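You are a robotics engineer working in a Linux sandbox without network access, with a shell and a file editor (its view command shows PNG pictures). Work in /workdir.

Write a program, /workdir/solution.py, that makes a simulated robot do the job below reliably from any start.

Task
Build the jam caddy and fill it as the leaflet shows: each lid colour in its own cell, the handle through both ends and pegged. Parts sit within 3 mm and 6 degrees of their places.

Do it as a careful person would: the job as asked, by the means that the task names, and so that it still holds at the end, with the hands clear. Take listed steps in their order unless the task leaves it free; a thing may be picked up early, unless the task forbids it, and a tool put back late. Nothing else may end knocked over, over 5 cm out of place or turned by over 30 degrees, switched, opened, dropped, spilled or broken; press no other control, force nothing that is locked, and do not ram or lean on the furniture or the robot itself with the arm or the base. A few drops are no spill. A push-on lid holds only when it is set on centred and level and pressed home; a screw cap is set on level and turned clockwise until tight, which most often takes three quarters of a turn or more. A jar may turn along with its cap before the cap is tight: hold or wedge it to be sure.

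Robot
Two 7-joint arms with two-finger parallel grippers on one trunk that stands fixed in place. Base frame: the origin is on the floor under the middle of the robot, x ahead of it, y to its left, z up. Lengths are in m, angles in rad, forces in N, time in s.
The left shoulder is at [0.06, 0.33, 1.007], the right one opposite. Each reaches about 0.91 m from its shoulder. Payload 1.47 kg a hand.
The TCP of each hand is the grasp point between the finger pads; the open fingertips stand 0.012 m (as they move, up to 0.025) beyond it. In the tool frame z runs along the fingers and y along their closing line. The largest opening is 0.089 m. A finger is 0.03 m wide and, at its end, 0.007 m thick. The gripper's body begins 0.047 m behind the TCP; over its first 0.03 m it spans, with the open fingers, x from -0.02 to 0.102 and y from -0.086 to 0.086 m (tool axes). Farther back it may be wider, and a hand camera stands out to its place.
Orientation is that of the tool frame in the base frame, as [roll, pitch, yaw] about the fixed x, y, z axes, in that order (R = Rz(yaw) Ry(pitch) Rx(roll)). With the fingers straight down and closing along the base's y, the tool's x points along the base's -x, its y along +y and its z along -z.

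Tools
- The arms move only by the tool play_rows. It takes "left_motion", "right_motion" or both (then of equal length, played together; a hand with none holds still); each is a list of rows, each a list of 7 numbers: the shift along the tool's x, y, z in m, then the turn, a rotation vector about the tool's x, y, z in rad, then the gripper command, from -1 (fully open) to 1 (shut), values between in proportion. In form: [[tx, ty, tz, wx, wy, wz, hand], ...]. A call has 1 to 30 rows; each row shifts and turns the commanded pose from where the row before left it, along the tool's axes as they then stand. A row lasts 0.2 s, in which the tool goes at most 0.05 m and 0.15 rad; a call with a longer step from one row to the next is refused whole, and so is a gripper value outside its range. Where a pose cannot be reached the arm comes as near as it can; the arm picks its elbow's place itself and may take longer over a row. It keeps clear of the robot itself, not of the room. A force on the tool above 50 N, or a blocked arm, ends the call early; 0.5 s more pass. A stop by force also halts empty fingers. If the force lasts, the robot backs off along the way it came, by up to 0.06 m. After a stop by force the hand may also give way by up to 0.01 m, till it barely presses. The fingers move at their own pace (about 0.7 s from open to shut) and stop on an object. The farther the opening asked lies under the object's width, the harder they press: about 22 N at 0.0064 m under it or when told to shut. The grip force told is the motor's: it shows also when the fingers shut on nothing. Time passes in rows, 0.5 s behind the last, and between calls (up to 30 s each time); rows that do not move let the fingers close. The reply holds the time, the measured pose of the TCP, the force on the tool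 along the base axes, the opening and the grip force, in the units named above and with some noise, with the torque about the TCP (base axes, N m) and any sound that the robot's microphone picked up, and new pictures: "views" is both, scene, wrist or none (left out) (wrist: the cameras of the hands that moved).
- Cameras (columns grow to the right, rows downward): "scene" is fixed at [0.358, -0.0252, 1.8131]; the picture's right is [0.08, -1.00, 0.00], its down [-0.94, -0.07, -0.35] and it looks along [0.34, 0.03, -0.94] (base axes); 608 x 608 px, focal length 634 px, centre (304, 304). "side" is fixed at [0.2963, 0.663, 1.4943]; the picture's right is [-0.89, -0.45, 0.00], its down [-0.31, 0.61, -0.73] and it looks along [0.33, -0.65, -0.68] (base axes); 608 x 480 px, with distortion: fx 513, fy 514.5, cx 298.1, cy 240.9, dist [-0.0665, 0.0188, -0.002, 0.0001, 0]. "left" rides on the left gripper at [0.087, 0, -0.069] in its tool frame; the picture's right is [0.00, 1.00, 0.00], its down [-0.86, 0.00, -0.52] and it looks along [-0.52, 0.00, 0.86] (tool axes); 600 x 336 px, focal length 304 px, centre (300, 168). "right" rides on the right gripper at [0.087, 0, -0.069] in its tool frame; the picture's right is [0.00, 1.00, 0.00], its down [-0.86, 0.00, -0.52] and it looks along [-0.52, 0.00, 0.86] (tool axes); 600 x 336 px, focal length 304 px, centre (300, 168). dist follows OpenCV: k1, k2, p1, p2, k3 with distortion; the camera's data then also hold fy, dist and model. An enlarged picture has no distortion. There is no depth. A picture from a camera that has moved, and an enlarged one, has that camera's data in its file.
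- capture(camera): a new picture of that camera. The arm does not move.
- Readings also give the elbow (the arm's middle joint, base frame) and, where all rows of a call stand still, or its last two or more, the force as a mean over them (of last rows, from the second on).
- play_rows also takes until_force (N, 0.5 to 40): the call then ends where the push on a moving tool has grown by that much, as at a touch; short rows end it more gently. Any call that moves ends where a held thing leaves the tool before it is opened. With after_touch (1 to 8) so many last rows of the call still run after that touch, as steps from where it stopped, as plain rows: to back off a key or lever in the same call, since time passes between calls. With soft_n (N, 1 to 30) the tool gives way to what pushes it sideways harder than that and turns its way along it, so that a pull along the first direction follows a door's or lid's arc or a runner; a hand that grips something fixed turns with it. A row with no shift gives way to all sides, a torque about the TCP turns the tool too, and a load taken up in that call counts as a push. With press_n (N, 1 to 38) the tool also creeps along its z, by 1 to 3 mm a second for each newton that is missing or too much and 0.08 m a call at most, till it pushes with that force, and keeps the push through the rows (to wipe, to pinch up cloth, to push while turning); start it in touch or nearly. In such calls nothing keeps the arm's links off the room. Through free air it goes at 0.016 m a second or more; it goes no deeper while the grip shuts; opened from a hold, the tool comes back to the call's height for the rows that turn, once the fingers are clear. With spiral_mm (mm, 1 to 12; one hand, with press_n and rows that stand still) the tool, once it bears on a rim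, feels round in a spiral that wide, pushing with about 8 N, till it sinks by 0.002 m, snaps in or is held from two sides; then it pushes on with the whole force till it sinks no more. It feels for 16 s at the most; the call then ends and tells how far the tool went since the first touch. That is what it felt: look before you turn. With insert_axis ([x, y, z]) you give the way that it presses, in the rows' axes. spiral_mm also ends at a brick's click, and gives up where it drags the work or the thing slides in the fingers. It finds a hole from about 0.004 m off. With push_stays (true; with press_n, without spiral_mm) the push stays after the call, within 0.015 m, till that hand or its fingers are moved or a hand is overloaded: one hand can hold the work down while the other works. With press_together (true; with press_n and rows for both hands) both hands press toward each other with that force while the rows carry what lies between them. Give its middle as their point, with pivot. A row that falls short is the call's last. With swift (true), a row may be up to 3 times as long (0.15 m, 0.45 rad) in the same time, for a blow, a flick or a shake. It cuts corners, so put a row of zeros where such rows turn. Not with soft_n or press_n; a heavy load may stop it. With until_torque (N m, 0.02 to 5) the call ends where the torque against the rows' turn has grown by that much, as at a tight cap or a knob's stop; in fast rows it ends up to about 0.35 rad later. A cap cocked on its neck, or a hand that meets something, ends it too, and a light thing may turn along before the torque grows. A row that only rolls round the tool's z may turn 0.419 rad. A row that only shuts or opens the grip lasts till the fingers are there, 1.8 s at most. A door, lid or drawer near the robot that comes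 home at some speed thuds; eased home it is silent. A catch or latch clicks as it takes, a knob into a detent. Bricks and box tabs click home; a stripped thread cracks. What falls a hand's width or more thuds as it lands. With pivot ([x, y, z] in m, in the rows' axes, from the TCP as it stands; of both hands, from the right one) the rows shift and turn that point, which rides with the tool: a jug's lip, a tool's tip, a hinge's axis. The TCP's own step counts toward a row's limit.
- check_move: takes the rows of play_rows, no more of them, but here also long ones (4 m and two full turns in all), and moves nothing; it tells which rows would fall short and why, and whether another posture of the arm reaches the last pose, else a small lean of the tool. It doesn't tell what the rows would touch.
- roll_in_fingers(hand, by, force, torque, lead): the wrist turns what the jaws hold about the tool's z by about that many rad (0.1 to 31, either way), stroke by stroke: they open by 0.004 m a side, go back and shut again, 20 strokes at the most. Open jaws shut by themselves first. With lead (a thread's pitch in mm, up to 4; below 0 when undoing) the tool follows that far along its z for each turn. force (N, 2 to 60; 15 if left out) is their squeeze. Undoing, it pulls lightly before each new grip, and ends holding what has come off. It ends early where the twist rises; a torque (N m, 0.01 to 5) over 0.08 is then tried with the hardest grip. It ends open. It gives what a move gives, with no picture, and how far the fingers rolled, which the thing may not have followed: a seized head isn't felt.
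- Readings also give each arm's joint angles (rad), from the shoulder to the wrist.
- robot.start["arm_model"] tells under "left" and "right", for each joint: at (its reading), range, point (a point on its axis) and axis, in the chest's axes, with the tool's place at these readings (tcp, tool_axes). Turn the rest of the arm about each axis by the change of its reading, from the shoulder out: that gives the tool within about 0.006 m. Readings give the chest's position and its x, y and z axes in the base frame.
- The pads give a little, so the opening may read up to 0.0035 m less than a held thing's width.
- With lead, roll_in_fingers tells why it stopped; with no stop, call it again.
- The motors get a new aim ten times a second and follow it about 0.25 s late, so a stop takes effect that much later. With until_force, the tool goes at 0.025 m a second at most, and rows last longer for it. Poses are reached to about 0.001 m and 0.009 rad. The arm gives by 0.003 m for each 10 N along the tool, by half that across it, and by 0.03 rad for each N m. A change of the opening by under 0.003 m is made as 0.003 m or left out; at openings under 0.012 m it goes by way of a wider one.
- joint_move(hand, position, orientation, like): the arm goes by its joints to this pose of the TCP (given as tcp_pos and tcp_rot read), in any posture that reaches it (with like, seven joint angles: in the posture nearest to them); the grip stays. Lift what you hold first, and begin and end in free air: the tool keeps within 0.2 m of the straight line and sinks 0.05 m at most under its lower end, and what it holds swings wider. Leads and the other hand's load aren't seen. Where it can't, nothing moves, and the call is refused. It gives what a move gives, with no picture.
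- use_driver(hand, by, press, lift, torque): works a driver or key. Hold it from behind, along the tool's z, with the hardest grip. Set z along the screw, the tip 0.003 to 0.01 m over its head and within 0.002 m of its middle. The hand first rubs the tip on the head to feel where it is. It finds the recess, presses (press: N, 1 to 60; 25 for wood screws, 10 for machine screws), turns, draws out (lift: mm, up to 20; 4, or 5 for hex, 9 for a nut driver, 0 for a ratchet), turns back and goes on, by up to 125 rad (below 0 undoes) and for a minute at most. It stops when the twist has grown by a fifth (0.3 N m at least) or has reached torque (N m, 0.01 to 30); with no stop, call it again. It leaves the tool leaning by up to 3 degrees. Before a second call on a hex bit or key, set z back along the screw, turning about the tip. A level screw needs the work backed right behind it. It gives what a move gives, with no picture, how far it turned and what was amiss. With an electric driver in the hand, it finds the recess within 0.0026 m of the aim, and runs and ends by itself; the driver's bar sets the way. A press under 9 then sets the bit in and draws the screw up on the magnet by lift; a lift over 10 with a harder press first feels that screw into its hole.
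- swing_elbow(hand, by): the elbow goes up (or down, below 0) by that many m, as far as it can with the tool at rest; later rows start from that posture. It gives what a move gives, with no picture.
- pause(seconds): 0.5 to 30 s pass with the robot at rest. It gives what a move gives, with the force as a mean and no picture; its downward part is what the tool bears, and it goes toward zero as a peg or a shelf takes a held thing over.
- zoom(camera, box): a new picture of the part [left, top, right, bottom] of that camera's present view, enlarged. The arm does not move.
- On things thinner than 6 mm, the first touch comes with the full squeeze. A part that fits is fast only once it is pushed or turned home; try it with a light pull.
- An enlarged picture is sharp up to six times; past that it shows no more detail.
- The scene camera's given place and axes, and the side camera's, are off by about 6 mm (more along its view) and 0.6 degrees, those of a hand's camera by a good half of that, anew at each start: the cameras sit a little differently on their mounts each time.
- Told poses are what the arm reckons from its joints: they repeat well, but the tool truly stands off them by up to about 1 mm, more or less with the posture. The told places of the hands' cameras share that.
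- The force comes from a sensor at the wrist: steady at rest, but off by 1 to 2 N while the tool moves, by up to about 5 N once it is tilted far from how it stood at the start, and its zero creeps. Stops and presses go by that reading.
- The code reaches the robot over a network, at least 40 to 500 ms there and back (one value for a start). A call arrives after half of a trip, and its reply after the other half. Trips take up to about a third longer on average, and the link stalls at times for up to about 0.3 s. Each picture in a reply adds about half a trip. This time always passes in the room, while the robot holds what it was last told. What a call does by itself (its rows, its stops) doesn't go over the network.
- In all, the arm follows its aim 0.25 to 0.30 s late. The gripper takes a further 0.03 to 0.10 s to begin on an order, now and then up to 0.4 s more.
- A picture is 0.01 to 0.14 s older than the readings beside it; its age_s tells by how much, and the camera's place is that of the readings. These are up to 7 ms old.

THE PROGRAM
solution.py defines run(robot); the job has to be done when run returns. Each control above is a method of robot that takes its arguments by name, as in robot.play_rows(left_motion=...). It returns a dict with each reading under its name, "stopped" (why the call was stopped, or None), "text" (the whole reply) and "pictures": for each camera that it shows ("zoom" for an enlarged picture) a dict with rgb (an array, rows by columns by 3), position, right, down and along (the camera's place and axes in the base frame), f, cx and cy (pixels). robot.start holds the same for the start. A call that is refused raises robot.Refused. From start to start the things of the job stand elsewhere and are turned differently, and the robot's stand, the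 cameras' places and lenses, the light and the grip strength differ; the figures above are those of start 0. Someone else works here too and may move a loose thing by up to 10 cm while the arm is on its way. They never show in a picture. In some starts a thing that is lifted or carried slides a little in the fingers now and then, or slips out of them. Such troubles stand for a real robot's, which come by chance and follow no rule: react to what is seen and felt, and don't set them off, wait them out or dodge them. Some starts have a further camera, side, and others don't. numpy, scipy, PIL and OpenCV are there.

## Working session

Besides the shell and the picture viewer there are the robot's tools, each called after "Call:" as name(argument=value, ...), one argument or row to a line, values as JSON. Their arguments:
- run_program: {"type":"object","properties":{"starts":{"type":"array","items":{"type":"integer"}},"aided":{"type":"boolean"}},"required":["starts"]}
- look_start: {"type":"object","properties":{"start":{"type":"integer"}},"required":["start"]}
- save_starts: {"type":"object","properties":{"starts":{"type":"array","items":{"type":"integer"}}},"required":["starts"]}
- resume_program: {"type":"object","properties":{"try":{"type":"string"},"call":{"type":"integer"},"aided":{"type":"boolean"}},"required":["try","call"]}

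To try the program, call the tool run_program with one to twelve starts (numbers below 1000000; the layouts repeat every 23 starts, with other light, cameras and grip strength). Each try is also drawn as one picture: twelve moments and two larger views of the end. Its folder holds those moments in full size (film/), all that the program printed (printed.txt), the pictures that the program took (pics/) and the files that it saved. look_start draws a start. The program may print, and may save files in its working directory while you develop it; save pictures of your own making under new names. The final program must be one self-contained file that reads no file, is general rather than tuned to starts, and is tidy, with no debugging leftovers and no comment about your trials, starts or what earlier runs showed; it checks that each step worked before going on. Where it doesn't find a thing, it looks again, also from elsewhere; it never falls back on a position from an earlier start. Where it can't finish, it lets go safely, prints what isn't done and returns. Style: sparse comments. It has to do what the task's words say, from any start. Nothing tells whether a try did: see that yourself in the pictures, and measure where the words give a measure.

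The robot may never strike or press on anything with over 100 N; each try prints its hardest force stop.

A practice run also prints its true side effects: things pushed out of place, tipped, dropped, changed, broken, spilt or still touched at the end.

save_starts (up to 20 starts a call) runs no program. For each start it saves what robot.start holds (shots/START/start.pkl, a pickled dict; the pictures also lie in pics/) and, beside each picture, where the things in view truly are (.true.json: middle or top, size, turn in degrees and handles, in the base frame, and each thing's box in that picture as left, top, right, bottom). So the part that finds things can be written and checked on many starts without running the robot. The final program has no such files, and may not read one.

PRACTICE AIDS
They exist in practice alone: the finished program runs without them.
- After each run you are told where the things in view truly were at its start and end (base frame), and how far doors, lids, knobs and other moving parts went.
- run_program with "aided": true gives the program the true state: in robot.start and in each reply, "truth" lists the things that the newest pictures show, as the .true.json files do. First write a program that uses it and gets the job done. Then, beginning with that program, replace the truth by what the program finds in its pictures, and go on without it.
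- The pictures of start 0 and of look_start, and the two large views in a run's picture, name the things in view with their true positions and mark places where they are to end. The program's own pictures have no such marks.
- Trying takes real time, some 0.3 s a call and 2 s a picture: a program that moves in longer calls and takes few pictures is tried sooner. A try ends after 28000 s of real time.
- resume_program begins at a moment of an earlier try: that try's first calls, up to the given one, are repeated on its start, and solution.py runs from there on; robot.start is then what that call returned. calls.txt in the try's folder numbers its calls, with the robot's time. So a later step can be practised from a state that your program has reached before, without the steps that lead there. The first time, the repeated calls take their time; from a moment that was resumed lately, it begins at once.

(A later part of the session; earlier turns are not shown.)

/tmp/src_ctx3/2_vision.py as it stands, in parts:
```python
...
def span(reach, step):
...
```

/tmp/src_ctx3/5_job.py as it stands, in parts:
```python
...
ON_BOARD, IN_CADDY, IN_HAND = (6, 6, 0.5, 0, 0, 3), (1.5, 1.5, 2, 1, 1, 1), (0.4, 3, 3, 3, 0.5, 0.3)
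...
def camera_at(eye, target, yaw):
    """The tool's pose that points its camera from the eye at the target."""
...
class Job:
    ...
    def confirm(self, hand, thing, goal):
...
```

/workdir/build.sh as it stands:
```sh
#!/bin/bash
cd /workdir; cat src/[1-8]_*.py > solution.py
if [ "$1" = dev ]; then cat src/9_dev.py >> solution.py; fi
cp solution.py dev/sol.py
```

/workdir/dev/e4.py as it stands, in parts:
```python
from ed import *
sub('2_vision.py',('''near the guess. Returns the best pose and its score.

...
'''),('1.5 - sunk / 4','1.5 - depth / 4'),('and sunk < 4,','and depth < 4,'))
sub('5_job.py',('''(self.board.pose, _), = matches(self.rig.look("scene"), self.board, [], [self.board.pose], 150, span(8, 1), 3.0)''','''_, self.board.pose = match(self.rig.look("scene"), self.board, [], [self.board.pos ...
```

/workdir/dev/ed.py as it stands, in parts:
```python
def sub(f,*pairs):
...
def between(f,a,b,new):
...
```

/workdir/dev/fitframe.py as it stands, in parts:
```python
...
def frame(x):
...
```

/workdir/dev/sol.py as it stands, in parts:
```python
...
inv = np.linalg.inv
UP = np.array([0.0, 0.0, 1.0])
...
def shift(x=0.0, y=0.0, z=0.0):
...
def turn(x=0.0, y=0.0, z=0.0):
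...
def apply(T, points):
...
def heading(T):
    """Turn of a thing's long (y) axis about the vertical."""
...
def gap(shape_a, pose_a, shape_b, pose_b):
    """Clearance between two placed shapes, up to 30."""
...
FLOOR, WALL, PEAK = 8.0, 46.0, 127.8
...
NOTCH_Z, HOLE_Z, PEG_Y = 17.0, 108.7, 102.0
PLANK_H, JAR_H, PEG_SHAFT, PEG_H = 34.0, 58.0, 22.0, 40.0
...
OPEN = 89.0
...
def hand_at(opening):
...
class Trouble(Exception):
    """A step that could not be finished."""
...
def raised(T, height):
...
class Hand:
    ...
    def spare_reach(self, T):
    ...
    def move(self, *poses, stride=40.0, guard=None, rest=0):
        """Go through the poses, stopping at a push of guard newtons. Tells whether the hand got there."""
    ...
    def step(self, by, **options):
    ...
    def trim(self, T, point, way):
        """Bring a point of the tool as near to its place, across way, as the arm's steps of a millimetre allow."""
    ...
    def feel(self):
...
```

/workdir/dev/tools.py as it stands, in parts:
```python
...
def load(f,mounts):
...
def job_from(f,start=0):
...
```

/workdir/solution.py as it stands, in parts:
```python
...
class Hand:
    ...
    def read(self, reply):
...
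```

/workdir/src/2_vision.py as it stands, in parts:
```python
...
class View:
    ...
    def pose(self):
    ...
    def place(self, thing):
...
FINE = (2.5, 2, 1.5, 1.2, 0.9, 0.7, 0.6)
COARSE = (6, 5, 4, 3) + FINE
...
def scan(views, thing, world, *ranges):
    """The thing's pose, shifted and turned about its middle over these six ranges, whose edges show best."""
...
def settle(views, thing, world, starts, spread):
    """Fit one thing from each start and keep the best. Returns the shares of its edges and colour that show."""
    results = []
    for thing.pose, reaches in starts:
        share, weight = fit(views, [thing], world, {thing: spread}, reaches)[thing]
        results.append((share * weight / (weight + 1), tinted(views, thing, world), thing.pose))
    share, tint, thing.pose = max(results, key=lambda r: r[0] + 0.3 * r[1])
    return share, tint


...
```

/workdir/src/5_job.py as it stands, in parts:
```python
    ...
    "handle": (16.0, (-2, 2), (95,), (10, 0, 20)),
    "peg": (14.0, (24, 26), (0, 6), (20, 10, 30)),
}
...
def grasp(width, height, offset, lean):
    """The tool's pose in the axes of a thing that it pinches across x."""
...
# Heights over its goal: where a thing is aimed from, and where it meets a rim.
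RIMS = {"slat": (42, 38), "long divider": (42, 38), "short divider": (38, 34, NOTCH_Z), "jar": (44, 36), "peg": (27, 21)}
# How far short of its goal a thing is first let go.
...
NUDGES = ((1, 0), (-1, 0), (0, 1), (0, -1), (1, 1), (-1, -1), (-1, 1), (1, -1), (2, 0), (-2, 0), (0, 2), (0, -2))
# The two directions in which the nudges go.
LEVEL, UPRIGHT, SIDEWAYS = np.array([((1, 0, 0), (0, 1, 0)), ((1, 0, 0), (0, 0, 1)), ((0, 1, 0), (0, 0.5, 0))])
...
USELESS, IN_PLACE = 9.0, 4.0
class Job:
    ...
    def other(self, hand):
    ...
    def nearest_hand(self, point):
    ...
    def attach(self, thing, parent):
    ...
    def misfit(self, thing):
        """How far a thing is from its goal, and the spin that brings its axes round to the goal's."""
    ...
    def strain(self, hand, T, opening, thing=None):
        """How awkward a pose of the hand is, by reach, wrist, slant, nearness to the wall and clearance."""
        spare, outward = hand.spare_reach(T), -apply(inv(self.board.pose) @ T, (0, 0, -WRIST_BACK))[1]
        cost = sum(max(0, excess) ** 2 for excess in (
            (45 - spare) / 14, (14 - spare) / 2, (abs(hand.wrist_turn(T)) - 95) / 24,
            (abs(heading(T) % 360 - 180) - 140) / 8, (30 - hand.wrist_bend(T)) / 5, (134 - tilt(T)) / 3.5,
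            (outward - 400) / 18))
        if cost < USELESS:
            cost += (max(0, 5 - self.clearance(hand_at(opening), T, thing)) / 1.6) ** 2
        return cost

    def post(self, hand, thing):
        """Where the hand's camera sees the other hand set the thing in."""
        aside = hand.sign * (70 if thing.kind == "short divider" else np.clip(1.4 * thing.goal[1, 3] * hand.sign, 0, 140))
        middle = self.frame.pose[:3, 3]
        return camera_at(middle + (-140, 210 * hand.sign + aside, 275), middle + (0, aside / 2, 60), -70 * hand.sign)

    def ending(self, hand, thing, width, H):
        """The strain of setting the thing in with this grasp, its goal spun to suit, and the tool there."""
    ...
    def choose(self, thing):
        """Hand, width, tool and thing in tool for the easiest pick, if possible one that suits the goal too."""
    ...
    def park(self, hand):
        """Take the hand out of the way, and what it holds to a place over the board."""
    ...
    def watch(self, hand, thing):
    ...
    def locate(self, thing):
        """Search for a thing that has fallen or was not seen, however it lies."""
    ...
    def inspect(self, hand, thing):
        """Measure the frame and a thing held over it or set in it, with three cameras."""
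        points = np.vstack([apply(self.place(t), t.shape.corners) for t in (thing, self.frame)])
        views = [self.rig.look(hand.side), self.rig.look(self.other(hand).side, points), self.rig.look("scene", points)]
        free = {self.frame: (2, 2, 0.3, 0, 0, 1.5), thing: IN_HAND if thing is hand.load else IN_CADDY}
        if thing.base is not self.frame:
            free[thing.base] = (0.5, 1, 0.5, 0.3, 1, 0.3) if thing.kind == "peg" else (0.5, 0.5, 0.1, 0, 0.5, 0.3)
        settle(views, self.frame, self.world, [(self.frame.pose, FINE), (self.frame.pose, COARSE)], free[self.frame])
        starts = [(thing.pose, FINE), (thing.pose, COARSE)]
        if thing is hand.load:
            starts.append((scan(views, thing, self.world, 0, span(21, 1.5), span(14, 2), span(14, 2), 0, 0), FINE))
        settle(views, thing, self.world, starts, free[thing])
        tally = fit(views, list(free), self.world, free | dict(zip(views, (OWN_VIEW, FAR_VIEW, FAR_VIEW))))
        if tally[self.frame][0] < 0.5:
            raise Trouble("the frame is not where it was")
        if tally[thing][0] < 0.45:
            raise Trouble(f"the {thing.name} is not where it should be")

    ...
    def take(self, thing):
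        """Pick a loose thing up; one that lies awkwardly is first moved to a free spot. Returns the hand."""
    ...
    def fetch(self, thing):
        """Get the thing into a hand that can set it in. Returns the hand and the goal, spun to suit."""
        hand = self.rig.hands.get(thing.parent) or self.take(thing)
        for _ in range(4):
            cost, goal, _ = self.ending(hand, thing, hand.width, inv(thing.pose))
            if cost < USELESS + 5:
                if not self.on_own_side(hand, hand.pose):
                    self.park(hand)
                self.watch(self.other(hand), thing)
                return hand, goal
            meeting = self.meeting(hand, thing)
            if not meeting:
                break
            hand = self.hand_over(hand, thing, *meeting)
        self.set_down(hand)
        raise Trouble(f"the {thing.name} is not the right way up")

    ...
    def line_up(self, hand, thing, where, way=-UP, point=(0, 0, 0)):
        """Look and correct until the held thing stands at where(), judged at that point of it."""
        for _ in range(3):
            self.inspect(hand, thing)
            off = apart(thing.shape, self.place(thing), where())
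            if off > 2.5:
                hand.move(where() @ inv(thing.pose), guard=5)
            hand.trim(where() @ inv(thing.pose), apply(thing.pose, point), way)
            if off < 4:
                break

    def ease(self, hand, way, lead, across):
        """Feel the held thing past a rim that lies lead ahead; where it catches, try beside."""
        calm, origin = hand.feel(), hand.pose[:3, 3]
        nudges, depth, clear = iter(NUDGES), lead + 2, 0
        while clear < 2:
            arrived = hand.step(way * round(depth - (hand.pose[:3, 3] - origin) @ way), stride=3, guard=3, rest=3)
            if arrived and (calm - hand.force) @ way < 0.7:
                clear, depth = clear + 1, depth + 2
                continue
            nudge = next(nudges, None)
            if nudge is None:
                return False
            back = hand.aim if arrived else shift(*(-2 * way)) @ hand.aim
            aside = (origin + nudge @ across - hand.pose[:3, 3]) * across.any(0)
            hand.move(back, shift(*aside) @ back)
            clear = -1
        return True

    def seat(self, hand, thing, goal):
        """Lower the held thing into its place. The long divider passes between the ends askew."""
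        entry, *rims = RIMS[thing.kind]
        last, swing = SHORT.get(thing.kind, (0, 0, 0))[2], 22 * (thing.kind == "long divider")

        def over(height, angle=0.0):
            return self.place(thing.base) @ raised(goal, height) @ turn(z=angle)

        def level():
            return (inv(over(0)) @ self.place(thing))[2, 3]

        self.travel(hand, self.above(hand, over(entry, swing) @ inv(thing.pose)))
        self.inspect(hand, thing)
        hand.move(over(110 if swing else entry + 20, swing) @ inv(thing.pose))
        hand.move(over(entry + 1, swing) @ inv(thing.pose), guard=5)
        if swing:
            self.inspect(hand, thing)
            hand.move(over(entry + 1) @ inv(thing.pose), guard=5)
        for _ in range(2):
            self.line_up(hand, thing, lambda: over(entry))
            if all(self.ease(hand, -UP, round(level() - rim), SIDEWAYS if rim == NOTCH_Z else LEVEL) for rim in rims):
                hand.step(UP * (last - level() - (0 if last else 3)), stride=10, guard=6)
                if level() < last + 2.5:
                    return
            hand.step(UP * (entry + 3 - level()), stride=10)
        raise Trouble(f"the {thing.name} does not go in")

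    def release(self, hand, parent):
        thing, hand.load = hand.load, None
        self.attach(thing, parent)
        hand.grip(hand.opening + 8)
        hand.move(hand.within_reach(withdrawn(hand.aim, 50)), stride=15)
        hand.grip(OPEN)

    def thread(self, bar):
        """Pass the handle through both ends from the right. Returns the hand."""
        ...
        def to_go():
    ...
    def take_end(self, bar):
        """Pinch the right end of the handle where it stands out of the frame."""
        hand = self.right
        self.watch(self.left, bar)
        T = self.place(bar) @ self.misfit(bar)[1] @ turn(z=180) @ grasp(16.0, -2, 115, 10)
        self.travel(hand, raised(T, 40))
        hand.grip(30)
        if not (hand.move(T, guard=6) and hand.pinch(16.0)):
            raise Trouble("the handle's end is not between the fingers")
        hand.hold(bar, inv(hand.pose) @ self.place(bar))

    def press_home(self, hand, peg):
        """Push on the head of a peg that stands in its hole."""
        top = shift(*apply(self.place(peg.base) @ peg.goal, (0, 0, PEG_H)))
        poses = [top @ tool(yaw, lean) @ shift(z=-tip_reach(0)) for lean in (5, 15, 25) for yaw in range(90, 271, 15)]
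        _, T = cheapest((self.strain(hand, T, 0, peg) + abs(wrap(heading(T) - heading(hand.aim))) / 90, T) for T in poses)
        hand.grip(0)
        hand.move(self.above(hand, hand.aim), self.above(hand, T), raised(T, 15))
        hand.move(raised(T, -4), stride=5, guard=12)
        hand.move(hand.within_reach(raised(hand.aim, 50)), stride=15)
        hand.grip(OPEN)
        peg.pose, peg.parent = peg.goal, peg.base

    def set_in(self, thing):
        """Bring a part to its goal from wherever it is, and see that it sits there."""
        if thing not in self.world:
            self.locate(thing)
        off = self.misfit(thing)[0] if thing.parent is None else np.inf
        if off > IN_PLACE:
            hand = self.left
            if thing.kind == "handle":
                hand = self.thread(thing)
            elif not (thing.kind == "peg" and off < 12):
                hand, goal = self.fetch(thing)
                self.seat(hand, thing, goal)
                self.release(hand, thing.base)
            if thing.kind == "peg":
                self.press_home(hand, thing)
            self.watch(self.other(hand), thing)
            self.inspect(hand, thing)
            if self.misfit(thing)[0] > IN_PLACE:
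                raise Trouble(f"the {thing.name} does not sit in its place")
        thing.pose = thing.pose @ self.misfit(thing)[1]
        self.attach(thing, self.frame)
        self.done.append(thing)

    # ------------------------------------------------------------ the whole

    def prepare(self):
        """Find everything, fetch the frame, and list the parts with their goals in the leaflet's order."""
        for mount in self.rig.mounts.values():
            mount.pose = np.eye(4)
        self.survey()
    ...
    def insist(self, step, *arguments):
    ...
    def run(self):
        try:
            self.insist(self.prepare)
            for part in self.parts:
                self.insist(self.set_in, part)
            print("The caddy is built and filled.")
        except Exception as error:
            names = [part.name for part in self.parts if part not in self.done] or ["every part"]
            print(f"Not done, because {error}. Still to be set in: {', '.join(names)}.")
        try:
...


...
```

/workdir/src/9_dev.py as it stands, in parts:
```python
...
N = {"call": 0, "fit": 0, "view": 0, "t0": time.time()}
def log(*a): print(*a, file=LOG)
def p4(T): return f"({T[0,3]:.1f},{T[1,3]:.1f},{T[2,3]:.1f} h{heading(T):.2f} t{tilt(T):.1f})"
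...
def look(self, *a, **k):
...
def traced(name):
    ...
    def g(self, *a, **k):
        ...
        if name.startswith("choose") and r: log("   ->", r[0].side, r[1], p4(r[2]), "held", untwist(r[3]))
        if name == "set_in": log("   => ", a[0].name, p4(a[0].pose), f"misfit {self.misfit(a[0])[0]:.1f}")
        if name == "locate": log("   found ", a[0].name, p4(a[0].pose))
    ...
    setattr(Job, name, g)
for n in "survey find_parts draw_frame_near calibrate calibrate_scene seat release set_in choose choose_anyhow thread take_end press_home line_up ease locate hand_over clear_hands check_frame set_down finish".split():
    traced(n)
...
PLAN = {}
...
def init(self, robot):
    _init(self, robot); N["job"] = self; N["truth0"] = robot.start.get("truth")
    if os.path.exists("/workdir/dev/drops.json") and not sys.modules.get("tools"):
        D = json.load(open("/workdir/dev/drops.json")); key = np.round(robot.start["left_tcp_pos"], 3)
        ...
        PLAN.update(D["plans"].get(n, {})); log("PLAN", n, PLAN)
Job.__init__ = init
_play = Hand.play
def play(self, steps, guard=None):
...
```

```bash
cd /workdir && python - <<'E'
import sys; sys.path.insert(0,'/workdir/dev')
from ed import *
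J='5_job.py'
sub(J,
('''    "peg": (14.0, (24, 26), (0, 6), (20, 10, 30)),''','''    "peg": (14.0, (24, 26), (0, 6, 11), (20, 10, 30)),'''),
('''"peg": (27, 21)}''','''"peg": (34, 21)}'''),
('''        aside = hand.sign * (70 if''','''        if thing.kind == "peg":
            end = apply(self.frame.pose, (0, thing.goal[1, 3], PEAK))
            return camera_at(end + (-30, 240 * hand.sign, 150), end - 20 * UP, -85 * hand.sign)
        aside = hand.sign * (70 if'''),
('''            if cost < USELESS:
                room = min(gap(hand_at(OPEN), raised(T, z)''','''            if thing.kind == "peg":  # It can tip between the pads, so it is best watched along their closing line.
                cost += (3 - 3 * abs(T[1, 1])) ** 2
            if cost < USELESS:
                room = min(gap(hand_at(OPEN), raised(T, z)'''),
('''        views = [self.rig.look(hand.side), self.rig.look(self.other(hand).side, points), self.rig.look("scene", points)]
        free = {self.frame: (2, 2, 0.3, 0, 0, 1.5), thing: IN_HAND if thing is hand.load else IN_CADDY}
        if thing.base is not self.frame:
            free[thing.base] = (0.5, 1, 0.5, 0.3, 1, 0.3) if thing.kind == "peg" else (0.5, 0.5, 0.1, 0, 0.5, 0.3)
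        settle(views, self.frame, self.world, [(self.frame.pose, FINE), (self.frame.pose, COARSE)], free[self.frame])
        starts = [(thing.pose, FINE), (thing.pose, COARSE)]
        if thing is hand.load:
            starts.append((scan(views, thing, self.world, 0, span(21, 1.5), span(14, 2), span(14, 2), 0, 0), FINE))
        settle(views, thing, self.world, starts, free[thing])
''','''        views = [self.rig.look(hand.side, None if hand.load else points),
                 self.rig.look(self.other(hand).side, points), self.rig.look("scene", points)]
        free = {self.frame: (2, 2, 0.3, 0, 0, 1.5)}
        if thing.base is not self.frame:
            free[thing.base] = (0.5, 1, 0.5, 0.3, 1, 0.3) if thing.kind == "peg" else (0.5, 0.5, 0.1, 0, 0.5, 0.3)
        free[thing] = IN_HAND if thing is hand.load else IN_CADDY
        for t, spread in free.items():
            starts = [(scan(views, t, self.world, *PLAY[t.kind]), FINE)] if t.kind in PLAY else [(t.pose, COARSE)]
            if t is hand.load:
                starts = [(t.pose, COARSE), (scan(views, t, self.world, *SLIDES), FINE)]
            settle(views, t, self.world, [(t.pose, FINE), *starts], spread)
'''),
('''            if off > 2.5:
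                hand.move(where() @ inv(thing.pose), guard=5)
            hand.trim(''','''            if off > 2.5 and not hand.move(where() @ inv(thing.pose), guard=5):
                hand.step(-6 * way)
                continue
            hand.trim('''),
('''        calm, origin = hand.feel(), hand.pose[:3, 3]
''','''        calm, origin, aimed = hand.feel(), hand.pose[:3, 3], hand.aim[:3, 3]
'''),
('''            arrived = hand.step(way * round(depth - (hand.pose[:3, 3] - origin) @ way), stride=3, guard=3, rest=3)
            if arrived and (calm - hand.force) @ way < 0.7:''','''            arrived = hand.step(way * round(depth - (hand.aim[:3, 3] - aimed) @ way), stride=3, guard=3, rest=3)
            push = (calm - hand.force) @ way if arrived else np.inf
            if push < 0.7:'''),
('''            back = hand.aim if arrived else shift''','''            back = hand.aim if push < 1.5 else shift'''),
('''                hand.step(UP * (last - level() - (0 if last else 3)), stride=10, guard=6)
''','''                if thing.kind == "peg":
                    self.centre_handle(hand, thing.base)
                hand.step(UP * (last - level() - (0 if last else 3)), stride=10, guard=3 if last else 6)
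'''),
('''    def release(self, hand, parent):''','''    def centre_handle(self, hand, bar):
        """Draw the handle along by the peg that has entered it, so that the peg's head clears the end."""
        off, before = (inv(self.frame.pose) @ self.place(bar))[1, 3], hand.pose
        if abs(off) > 0.6:
            hand.step(self.frame.pose[:3, 1] * -round(off), stride=2, guard=4)
            bar.pose = shift(y=(hand.pose - before)[:3, 3] @ self.frame.pose[:3, 1]) @ bar.pose

    def release(self, hand, parent):'''),
('''# The two directions in which''','''# The six ranges over which a thing may have slid: in the fingers, and in the caddy.
SLIDES = (0, span(21, 1.5), span(14, 2), span(14, 2), 0, 0)
PLAY = {"handle": (0, span(14, 1), 0, 0, 0, 0), "peg": (span(8, 2), span(8, 2), np.arange(0, 15, 1.5), 0, 0, 0)}
# The two directions in which'''),
('''        for _ in range(4):
            push(round(to_go()), guard=10)
            self.inspect(hand, bar)
            if abs(to_go()) < 0.7:
                break
        self.release(hand, self.frame)
        return hand
''','''        try:
            for _ in range(4):
                push(round(to_go()), guard=10)
                self.inspect(hand, bar)
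                if abs(to_go()) < 0.7:
                    break
        finally:
            if hand.load:
                self.release(hand, self.frame)
        return hand
'''),
('''        hand = self.right
        self.watch(self.left, bar)
        T = self.place(bar) @ self.misfit(bar)[1] @ turn(z=180) @ grasp(16.0, -2, 115, 10)
''','''        hand, too_far = self.right, max(0.0, (inv(self.frame.pose) @ self.place(bar))[1, 3])
        self.watch(self.left, bar)
        T = self.place(bar) @ self.misfit(bar)[1] @ turn(z=180) @ grasp(16.0, -2, 115 + too_far, 10)
'''),
('''            for part in self.parts:
                self.insist(self.set_in, part)
''','''            for part in self.parts:
                self.insist(self.set_in, part)
            for peg in self.parts[-2:]:
                self.insist(self.review, peg)
'''),
)
between(J,'    def press_home(','    # ------------------------------------------------------------ the whole','''    def confirm(self, hand, thing):
        """See that a thing sits at its goal, and count it as done."""
        self.inspect(hand, thing)
        if self.misfit(thing)[0] > IN_PLACE:
            if thing.kind in PLAY:
                self.attach(thing, None)
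            raise Trouble(f"the {thing.name} does not sit in its place")
        self.accept(thing)

    def accept(self, thing):
        thing.pose = thing.pose @ self.misfit(thing)[1]
        self.attach(thing, thing.base)
        self.done.append(thing)

    def set_in(self, thing):
        """Bring a part to its goal from wherever it is."""
        if thing.kind == "peg" and self.misfit(thing.base)[0] > IN_PLACE and not self.right.load:
            self.thread(thing.base)
        if thing not in self.world:
            self.locate(thing)
        if thing.parent is None and self.misfit(thing)[0] < IN_PLACE:
            return self.accept(thing)
        if thing.kind == "handle":
            hand = self.thread(thing)
        else:
            hand, goal = self.fetch(thing)
            self.seat(hand, thing, goal)
            self.release(hand, thing.base)
            if thing.kind == "peg":  # It drops the last of the way.
                thing.pose = goal
        self.watch(self.other(hand), thing)
        self.confirm(hand, thing)

    def review(self, peg):
        """Look at a peg once more, from outside, and set it in again if it has been disturbed."""
        if peg not in self.done:
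            return self.set_in(peg)
        for hand, its_peg in zip(self.hands, self.parts[-2:]):
            self.watch(hand, its_peg)
        self.done.remove(peg)
        self.confirm(self.nearest_hand(self.place(peg)[:3, 3]), peg)

''')
sub('2_vision.py',("key=lambda r: r[0] + 0.3 * r[1])","key=lambda r: r[0] + (1 if thing.kind == \"peg\" else 0.3) * r[1])"))
sub('9_dev.py',("take_end press_home line_up","take_end centre_handle review line_up"),
('''        if name == "set_in": log(''','''        if name in ("set_in", "review"): log('''),
('''Job.__init__ = init
''','''    if os.path.exists("/workdir/dev/options.json") and not sys.modules.get("tools"):
        PLAN.update(json.load(open("/workdir/dev/options.json"))); log("OPTIONS", PLAN)
Job.__init__ = init
'''))
E
cat >> src/9_dev.py <<'E'
_review = Job.review
def review2(self, peg):
    _review(self, peg)
    if peg is self.parts[-1] and PLAN.get("again", 0) > 0:
        PLAN["again"] -= 1
        for p in self.parts[-2:]:
            T = N.get("truth") or []; T = T.get("things", T) if isinstance(T, dict) else T
            log("AGAIN", [(t["name"], t.get("centre")) for t in T if t["name"][:3] in ("peg", "han", "cad")])
            self.done.remove(p); self.attach(p, None)
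            def again(p):
                if p in self.world and p.parent is None and self.misfit(p)[0] < IN_PLACE: 
                    hand = self.take(p); self.park(hand)
                self.set_in(p)
            self.insist(again, p)
        for p in self.parts[-2:]: self.insist(self.review, p)
Job.review = review2
E
./build.sh dev && cd dev && python - <<'E'
from tools import *
for run,f in (('020_start69',46),('020_start57',46),('020_start71',47),('020_start61',44)):
    job,V,U,W=job_from(f'/workdir/runs/{run}/fit0{f}.pkl')
    bar=[t for t in W if t.kind=='handle'][0]; pegs=[t for t in W if t.kind=='peg']
    for dy in (0,-77-job.frame.pose[1,3]+0):
      for t in W:
        if t.parent is None: t.pose=shift(dy and 15,dy)@t.pose
      for s,p in zip((1,-1),pegs):
        p.base,p.goal=bar,shift(0,s*PEG_Y,16-PEG_SHAFT)
        if p.parent is not None: continue
        hand,w,T,held=Job.choose(job,p); c,g,E=job.ending(hand,p,w,inv(held)); P=job.post(job.right,p); PL=job.post(job.left,p)
        print('@',run,job.frame.pose[:2,3].round(),s,hand.side,'pick',p4(T),'end',p4(E),round(c,2),'sp',round(hand.spare_reach(E)),'held',held[:3,3].round(),'post',p4(P),round(job.strain(job.right,P,OPEN),1),round(job.strain(job.left,PL,OPEN),1),'room',round(min(gap(hand_at(OPEN),raised(E,z),hand_at(OPEN),P) for z in (0,50,110))))
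E
```

```text
choose peg [call 0, 0s]
   -> left 14.0 (668.9,169.7,784.7 h120.00 t160.0) held [ -10.02   -0.     52.43 -116.4   116.4   -20.53]
@ 020_start69 [627.   1.] 1 left pick (668.9,169.7,784.7 h120.00 t160.0) end (621.4,-105.3,884.3 h-149.51 t160.1) 13.33 sp 29 held [-10.  -0.  52.] post (609.2,-29.9,980.3 h83.58 t156.3) 0.9 0.0 room -37
choose peg [call 0, 2s]
   -> left 14.0 (598.0,181.8,784.7 h105.00 t160.0) held [   0.31   -0.     56.2  -116.4   116.4   -20.53]
@ 020_start69 [627.   1.] -1 left pick (598.0,181.8,784.7 h105.00 t160.0) end (610.1,112.6,887.0 h150.49 t160.8) 0.27 sp 201 held [ 0. -0. 56.] post (610.6,-233.9,980.3 h83.58 t156.3) 0.0 0.8 room 30
choose peg [call 0, 4s]
   -> right 14.0 (667.9,95.6,785.3 h150.00 t150.0) held [  -6.35   -0.     57.9  -110.4   110.4   -29.58]
@ 020_start69 [642. -77.] 1 right pick (667.9,95.6,785.3 h150.00 t150.0) end (627.3,-196.2,884.8 h-134.51 t149.8) 1.4 sp 230 held [-6. -0. 58.] post (624.2,-108.3,980.3 h83.58 t156.3) 0.3 0.1 room -30
choose peg [call 0, 6s]
   -> left 14.0 (613.0,103.3,784.7 h105.00 t160.0) held [   0.31   -0.     56.2  -116.4   116.4   -20.53]
@ 020_start69 [642. -77.] -1 left pick (613.0,103.3,784.7 h105.00 t160.0) end (625.1,34.1,887.0 h150.49 t160.8) 0.15 sp 156 held [ 0. -0. 56.] post (625.6,-312.3,980.3 h83.58 t156.3) 0.0 1.4 room 30
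choose peg [call 0, 6s]
   -> right 14.0 (647.5,137.1,785.2 h-152.00 t170.0) held [  -4.98   -0.     53.16 -122.05  122.05  -10.68]
@ 020_start57 [612. -14.] 1 right pick (647.5,137.1,785.2 h-152.00 t170.0) end (609.3,-118.9,889.0 h-149.25 t169.8) 0.8 sp 165 held [-5. -0. 53.] post (593.1,-45.8,981.1 h83.58 t156.3) 0.8 0.0 room -43
choose peg [call 0, 9s]
   -> left 14.0 (576.8,160.5,784.7 h103.00 t160.0) held [   0.31   -0.     56.2  -116.4   116.4   -20.53]
@ 020_start57 [612. -14.] -1 left pick (576.8,160.5,784.7 h103.00 t160.0) end (590.8,87.0,889.9 h-179.25 t160.0) 0.0 sp 202 held [ 0. -0. 56.] post (595.2,-249.7,981.1 h83.58 t156.3) 0.0 1.0 room 30
choose peg [call 0, 11s]
   -> right 14.0 (646.4,89.0,785.3 h148.00 t150.0) held [  -6.35   -0.     57.9  -110.4   110.4   -29.58]
@ 020_start57 [627. -77.] 1 right pick (646.4,89.0,785.3 h148.00 t150.0) end (611.2,-162.9,889.2 h135.75 t150.3) 0.92 sp 189 held [-6. -0. 58.] post (608.1,-108.3,981.1 h83.58 t156.3) 0.4 0.1 room -31
choose peg [call 0, 13s]
   -> left 14.0 (592.9,93.0,784.7 h103.00 t160.0) held [  -4.38   -0.     54.49 -116.4   116.4   -20.53]
@ 020_start57 [627. -77.] -1 left pick (592.9,93.0,784.7 h103.00 t160.0) end (612.7,31.8,889.9 h150.75 t160.2) 0.15 sp 168 held [-4. -0. 54.] post (610.2,-312.3,981.1 h83.58 t156.3) 0.0 1.4 room 30
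choose peg [call 0, 14s]
   -> left 14.0 (633.9,228.4,784.7 h106.91 t160.0) held [ -10.02   -0.     52.43 -116.4   116.4   -20.53]
@ 020_start71 [605.  68.] 1 left pick (633.9,228.4,784.7 h106.91 t160.0) end (604.4,-43.2,886.0 h-104.70 t159.9) 9.15 sp 20 held [-10.  -0.  52.] post (586.5,36.3,981.4 h83.58 t156.3) 1.5 0.0 room -39
choose peg [call 0, 16s]
   -> left 14.0 (560.7,237.2,784.7 h107.00 t160.0) held [   0.31   -0.     56.2  -116.4   116.4   -20.53]
@ 020_start71 [605.  68.] -1 left pick (560.7,237.2,784.7 h107.00 t160.0) end (591.6,182.8,886.2 h135.30 t159.9) 0.77 sp 233 held [ 0. -0. 56.] post (588.9,-167.7,981.4 h83.58 t156.3) 0.1 0.4 room 30
choose peg [call 0, 18s]
   -> right 14.0 (630.7,86.6,787.3 h151.91 t150.0) held [  -7.35   -0.     59.63 -110.4   110.4   -29.58]
@ 020_start71 [620. -77.] 1 right pick (630.7,86.6,787.3 h151.91 t150.0) end (604.9,-163.1,888.6 h135.30 t149.9) 1.35 sp 194 held [-7. -0. 60.] post (601.5,-108.3,981.4 h83.58 t156.3) 0.4 0.2 room -30
choose peg [call 0, 20s]
   -> left 14.0 (580.7,93.3,786.7 h92.00 t160.0) held [  -0.37   -0.     58.08 -116.4   116.4   -20.53]
@ 020_start71 [620. -77.] -1 left pick (580.7,93.3,786.7 h92.00 t160.0) end (603.5,34.0,888.2 h150.30 t159.9) 0.22 sp 178 held [-0. -0. 58.] post (603.9,-312.3,981.4 h83.58 t156.3) 0.0 1.5 room 30
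choose peg [call 0, 23s]
   -> left 14.0 (657.5,189.6,784.7 h119.00 t160.0) held [ -10.02   -0.     52.43 -116.4   116.4   -20.53]
@ 020_start61 [611.  13.] 1 left pick (657.5,189.6,784.7 h119.00 t160.0) end (616.7,-81.6,887.5 h60.55 t159.9) 9.44 sp 25 held [-10.  -0.  52.] post (592.9,-18.8,980.1 h83.58 t156.3) 1.0 0.0 room -35
choose peg [call 0, 25s]
   -> left 14.0 (584.1,196.4,783.2 h119.00 t170.0) held [   6.2    -0.     53.1  -122.05  122.05  -10.68]
@ 020_start61 [611.  13.] -1 left pick (584.1,196.4,783.2 h119.00 t170.0) end (597.2,122.6,887.0 h150.55 t170.6) 0.2 sp 175 held [ 6. -0. 53.] post (594.1,-222.8,980.1 h83.58 t156.3) 0.0 0.8 room 30
choose peg [call 0, 26s]
   -> right 14.0 (663.2,85.2,783.2 h-151.00 t170.0) held [   6.2    -0.     53.1  -122.05  122.05  -10.68]
@ 020_start61 [626. -77.] 1 right pick (663.2,85.2,783.2 h-151.00 t170.0) end (614.3,-186.3,886.1 h-149.45 t170.3) 0.81 sp 177 held [ 6. -0. 53.] post (607.9,-108.3,980.1 h83.58 t156.3) 0.4 0.1 room -42
choose peg [call 0, 27s]
   -> left 14.0 (603.1,107.6,784.7 h104.00 t160.0) held [  -4.38   -0.     54.49 -116.4   116.4   -20.53]
@ 020_start61 [626. -77.] -1 left pick (603.1,107.6,784.7 h104.00 t160.0) end (612.9,32.6,888.5 h150.55 t160.6) 0.15 sp 167 held [-4. -0. 54.] post (609.1,-312.3,980.1 h83.58 t156.3) 0.0 1.4 room 30
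```

```bash
cd /workdir/dev && cat > t60.py <<'E'
from tools import *
for run,f in (('020_start69',46),('020_start57',46),('020_start71',47),('020_start61',44)):
    job,V,U,W=job_from(f'/workdir/runs/{run}/fit0{f}.pkl')
    bar=[t for t in W if t.kind=='handle'][0]; pegs=sorted([t for t in W if t.kind=='peg'],key=lambda t:t.pose[0,3])
    bar.pose=shift(z=HOLE_Z-8); bar.parent=job.frame
    for dy in (0,-77-job.frame.pose[1,3]+0):
      for t in W:
        if t.parent is None: t.pose=shift(dy and 15,dy)@t.pose
      for s,p in zip((1,-1),pegs):
        p.base,p.goal=bar,shift(0,s*PEG_Y,16-PEG_SHAFT)
        if p.parent is not None: continue
        hand,w,T,held=Job.choose(job,p); c,g,E=job.ending(hand,p,w,inv(held)); o=job.other(hand); P=job.post(o,p)
        print('@',run[-2:],job.frame.pose[:2,3].round(),s,hand.side,'pick',round(heading(T)),round(hand.spare_reach(T)),'end',p4(E),round(c,2),'sp',round(hand.spare_reach(E)),'held',held[:3,3].round(),'post',round(job.strain(o,P,OPEN),1),'room',round(min(gap(hand_at(OPEN),raised(E,z),hand_at(OPEN),P) for z in (0,50,110))))
E
python t60.py | grep "^@"
```

```text
@ 69 [627.   1.] 1 left pick 105 202 end (614.0,110.6,888.2 h150.41 t160.0) 0.4 sp 200 held [-4. -0. 54.] post 0.9 room 30
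@ 69 [627.   1.] -1 left pick 120 180 end (604.7,-100.7,888.8 h-179.59 t150.0) 0.41 sp 113 held [-6. -0. 58.] post 0.0 room 20
@ 69 [642. -77.] 1 left pick 105 171 end (629.0,32.2,888.2 h150.41 t160.0) 0.17 sp 155 held [-4. -0. 54.] post 0.3 room 30
@ 69 [642. -77.] -1 left pick 105 123 end (619.7,-179.2,888.8 h-179.59 t150.0) 0.41 sp 45 held [-6. -0. 58.] post 0.0 room 20
@ 57 [612. -14.] 1 left pick 103 219 end (591.7,92.4,888.9 h165.58 t160.0) 0.39 sp 212 held [ 0. -0. 56.] post 0.8 room 27
@ 57 [612. -14.] -1 left pick 118 172 end (593.8,-111.5,890.9 h165.58 t160.0) 0.01 sp 96 held [-0. -0. 58.] post 0.0 room 26
@ 57 [627. -77.] 1 left pick 103 187 end (613.0,32.1,888.9 h150.58 t160.0) 0.16 sp 169 held [-4. -0. 54.] post 0.4 room 30
@ 57 [627. -77.] -1 left pick 118 142 end (608.8,-174.1,890.9 h165.58 t160.0) 0.04 sp 42 held [-0. -0. 58.] post 0.0 room 26
@ 71 [605.  68.] 1 left pick 107 245 end (597.9,175.6,889.2 h135.68 t160.0) 0.85 sp 225 held [-10.  -0.  52.] post 1.5 room 30
@ 71 [605.  68.] -1 left pick 107 178 end (587.5,-29.5,891.2 h165.68 t160.0) 0.01 sp 153 held [-0. -0. 58.] post 0.1 room 26
@ 71 [620. -77.] 1 left pick 92 183 end (606.3,32.1,889.2 h150.68 t160.0) 0.18 sp 174 held [-4. -0. 54.] post 0.4 room 30
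@ 71 [620. -77.] -1 left pick 107 142 end (602.5,-174.2,891.2 h165.68 t160.0) 0.01 sp 47 held [-0. -0. 58.] post 0.0 room 26
@ 61 [611.  13.] 1 left pick 119 209 end (601.4,119.6,888.5 h150.36 t170.0) 0.15 sp 172 held [ 1. -0. 54.] post 1.0 room 30
@ 61 [611.  13.] -1 left pick 119 191 end (588.2,-89.6,888.6 h-179.64 t150.0) 0.4 sp 132 held [-6. -0. 58.] post 0.0 room 20
@ 61 [626. -77.] 1 left pick 104 183 end (612.8,32.2,887.9 h150.36 t160.0) 0.17 sp 169 held [-4. -0. 54.] post 0.4 room 30
@ 61 [626. -77.] -1 left pick 119 138 end (607.8,-174.1,889.9 h165.36 t160.0) 0.02 sp 44 held [-0. -0. 58.] post 0.0 room 26
```

```bash
cd /workdir && echo '{"skip":[0,1,2,3,4,5,6,7,8,9,10],"again":1}' > dev/options.json && ./build.sh dev && python -c "import ast;ast.parse(open('solution.py').read())"
```

```text
(no output)
```

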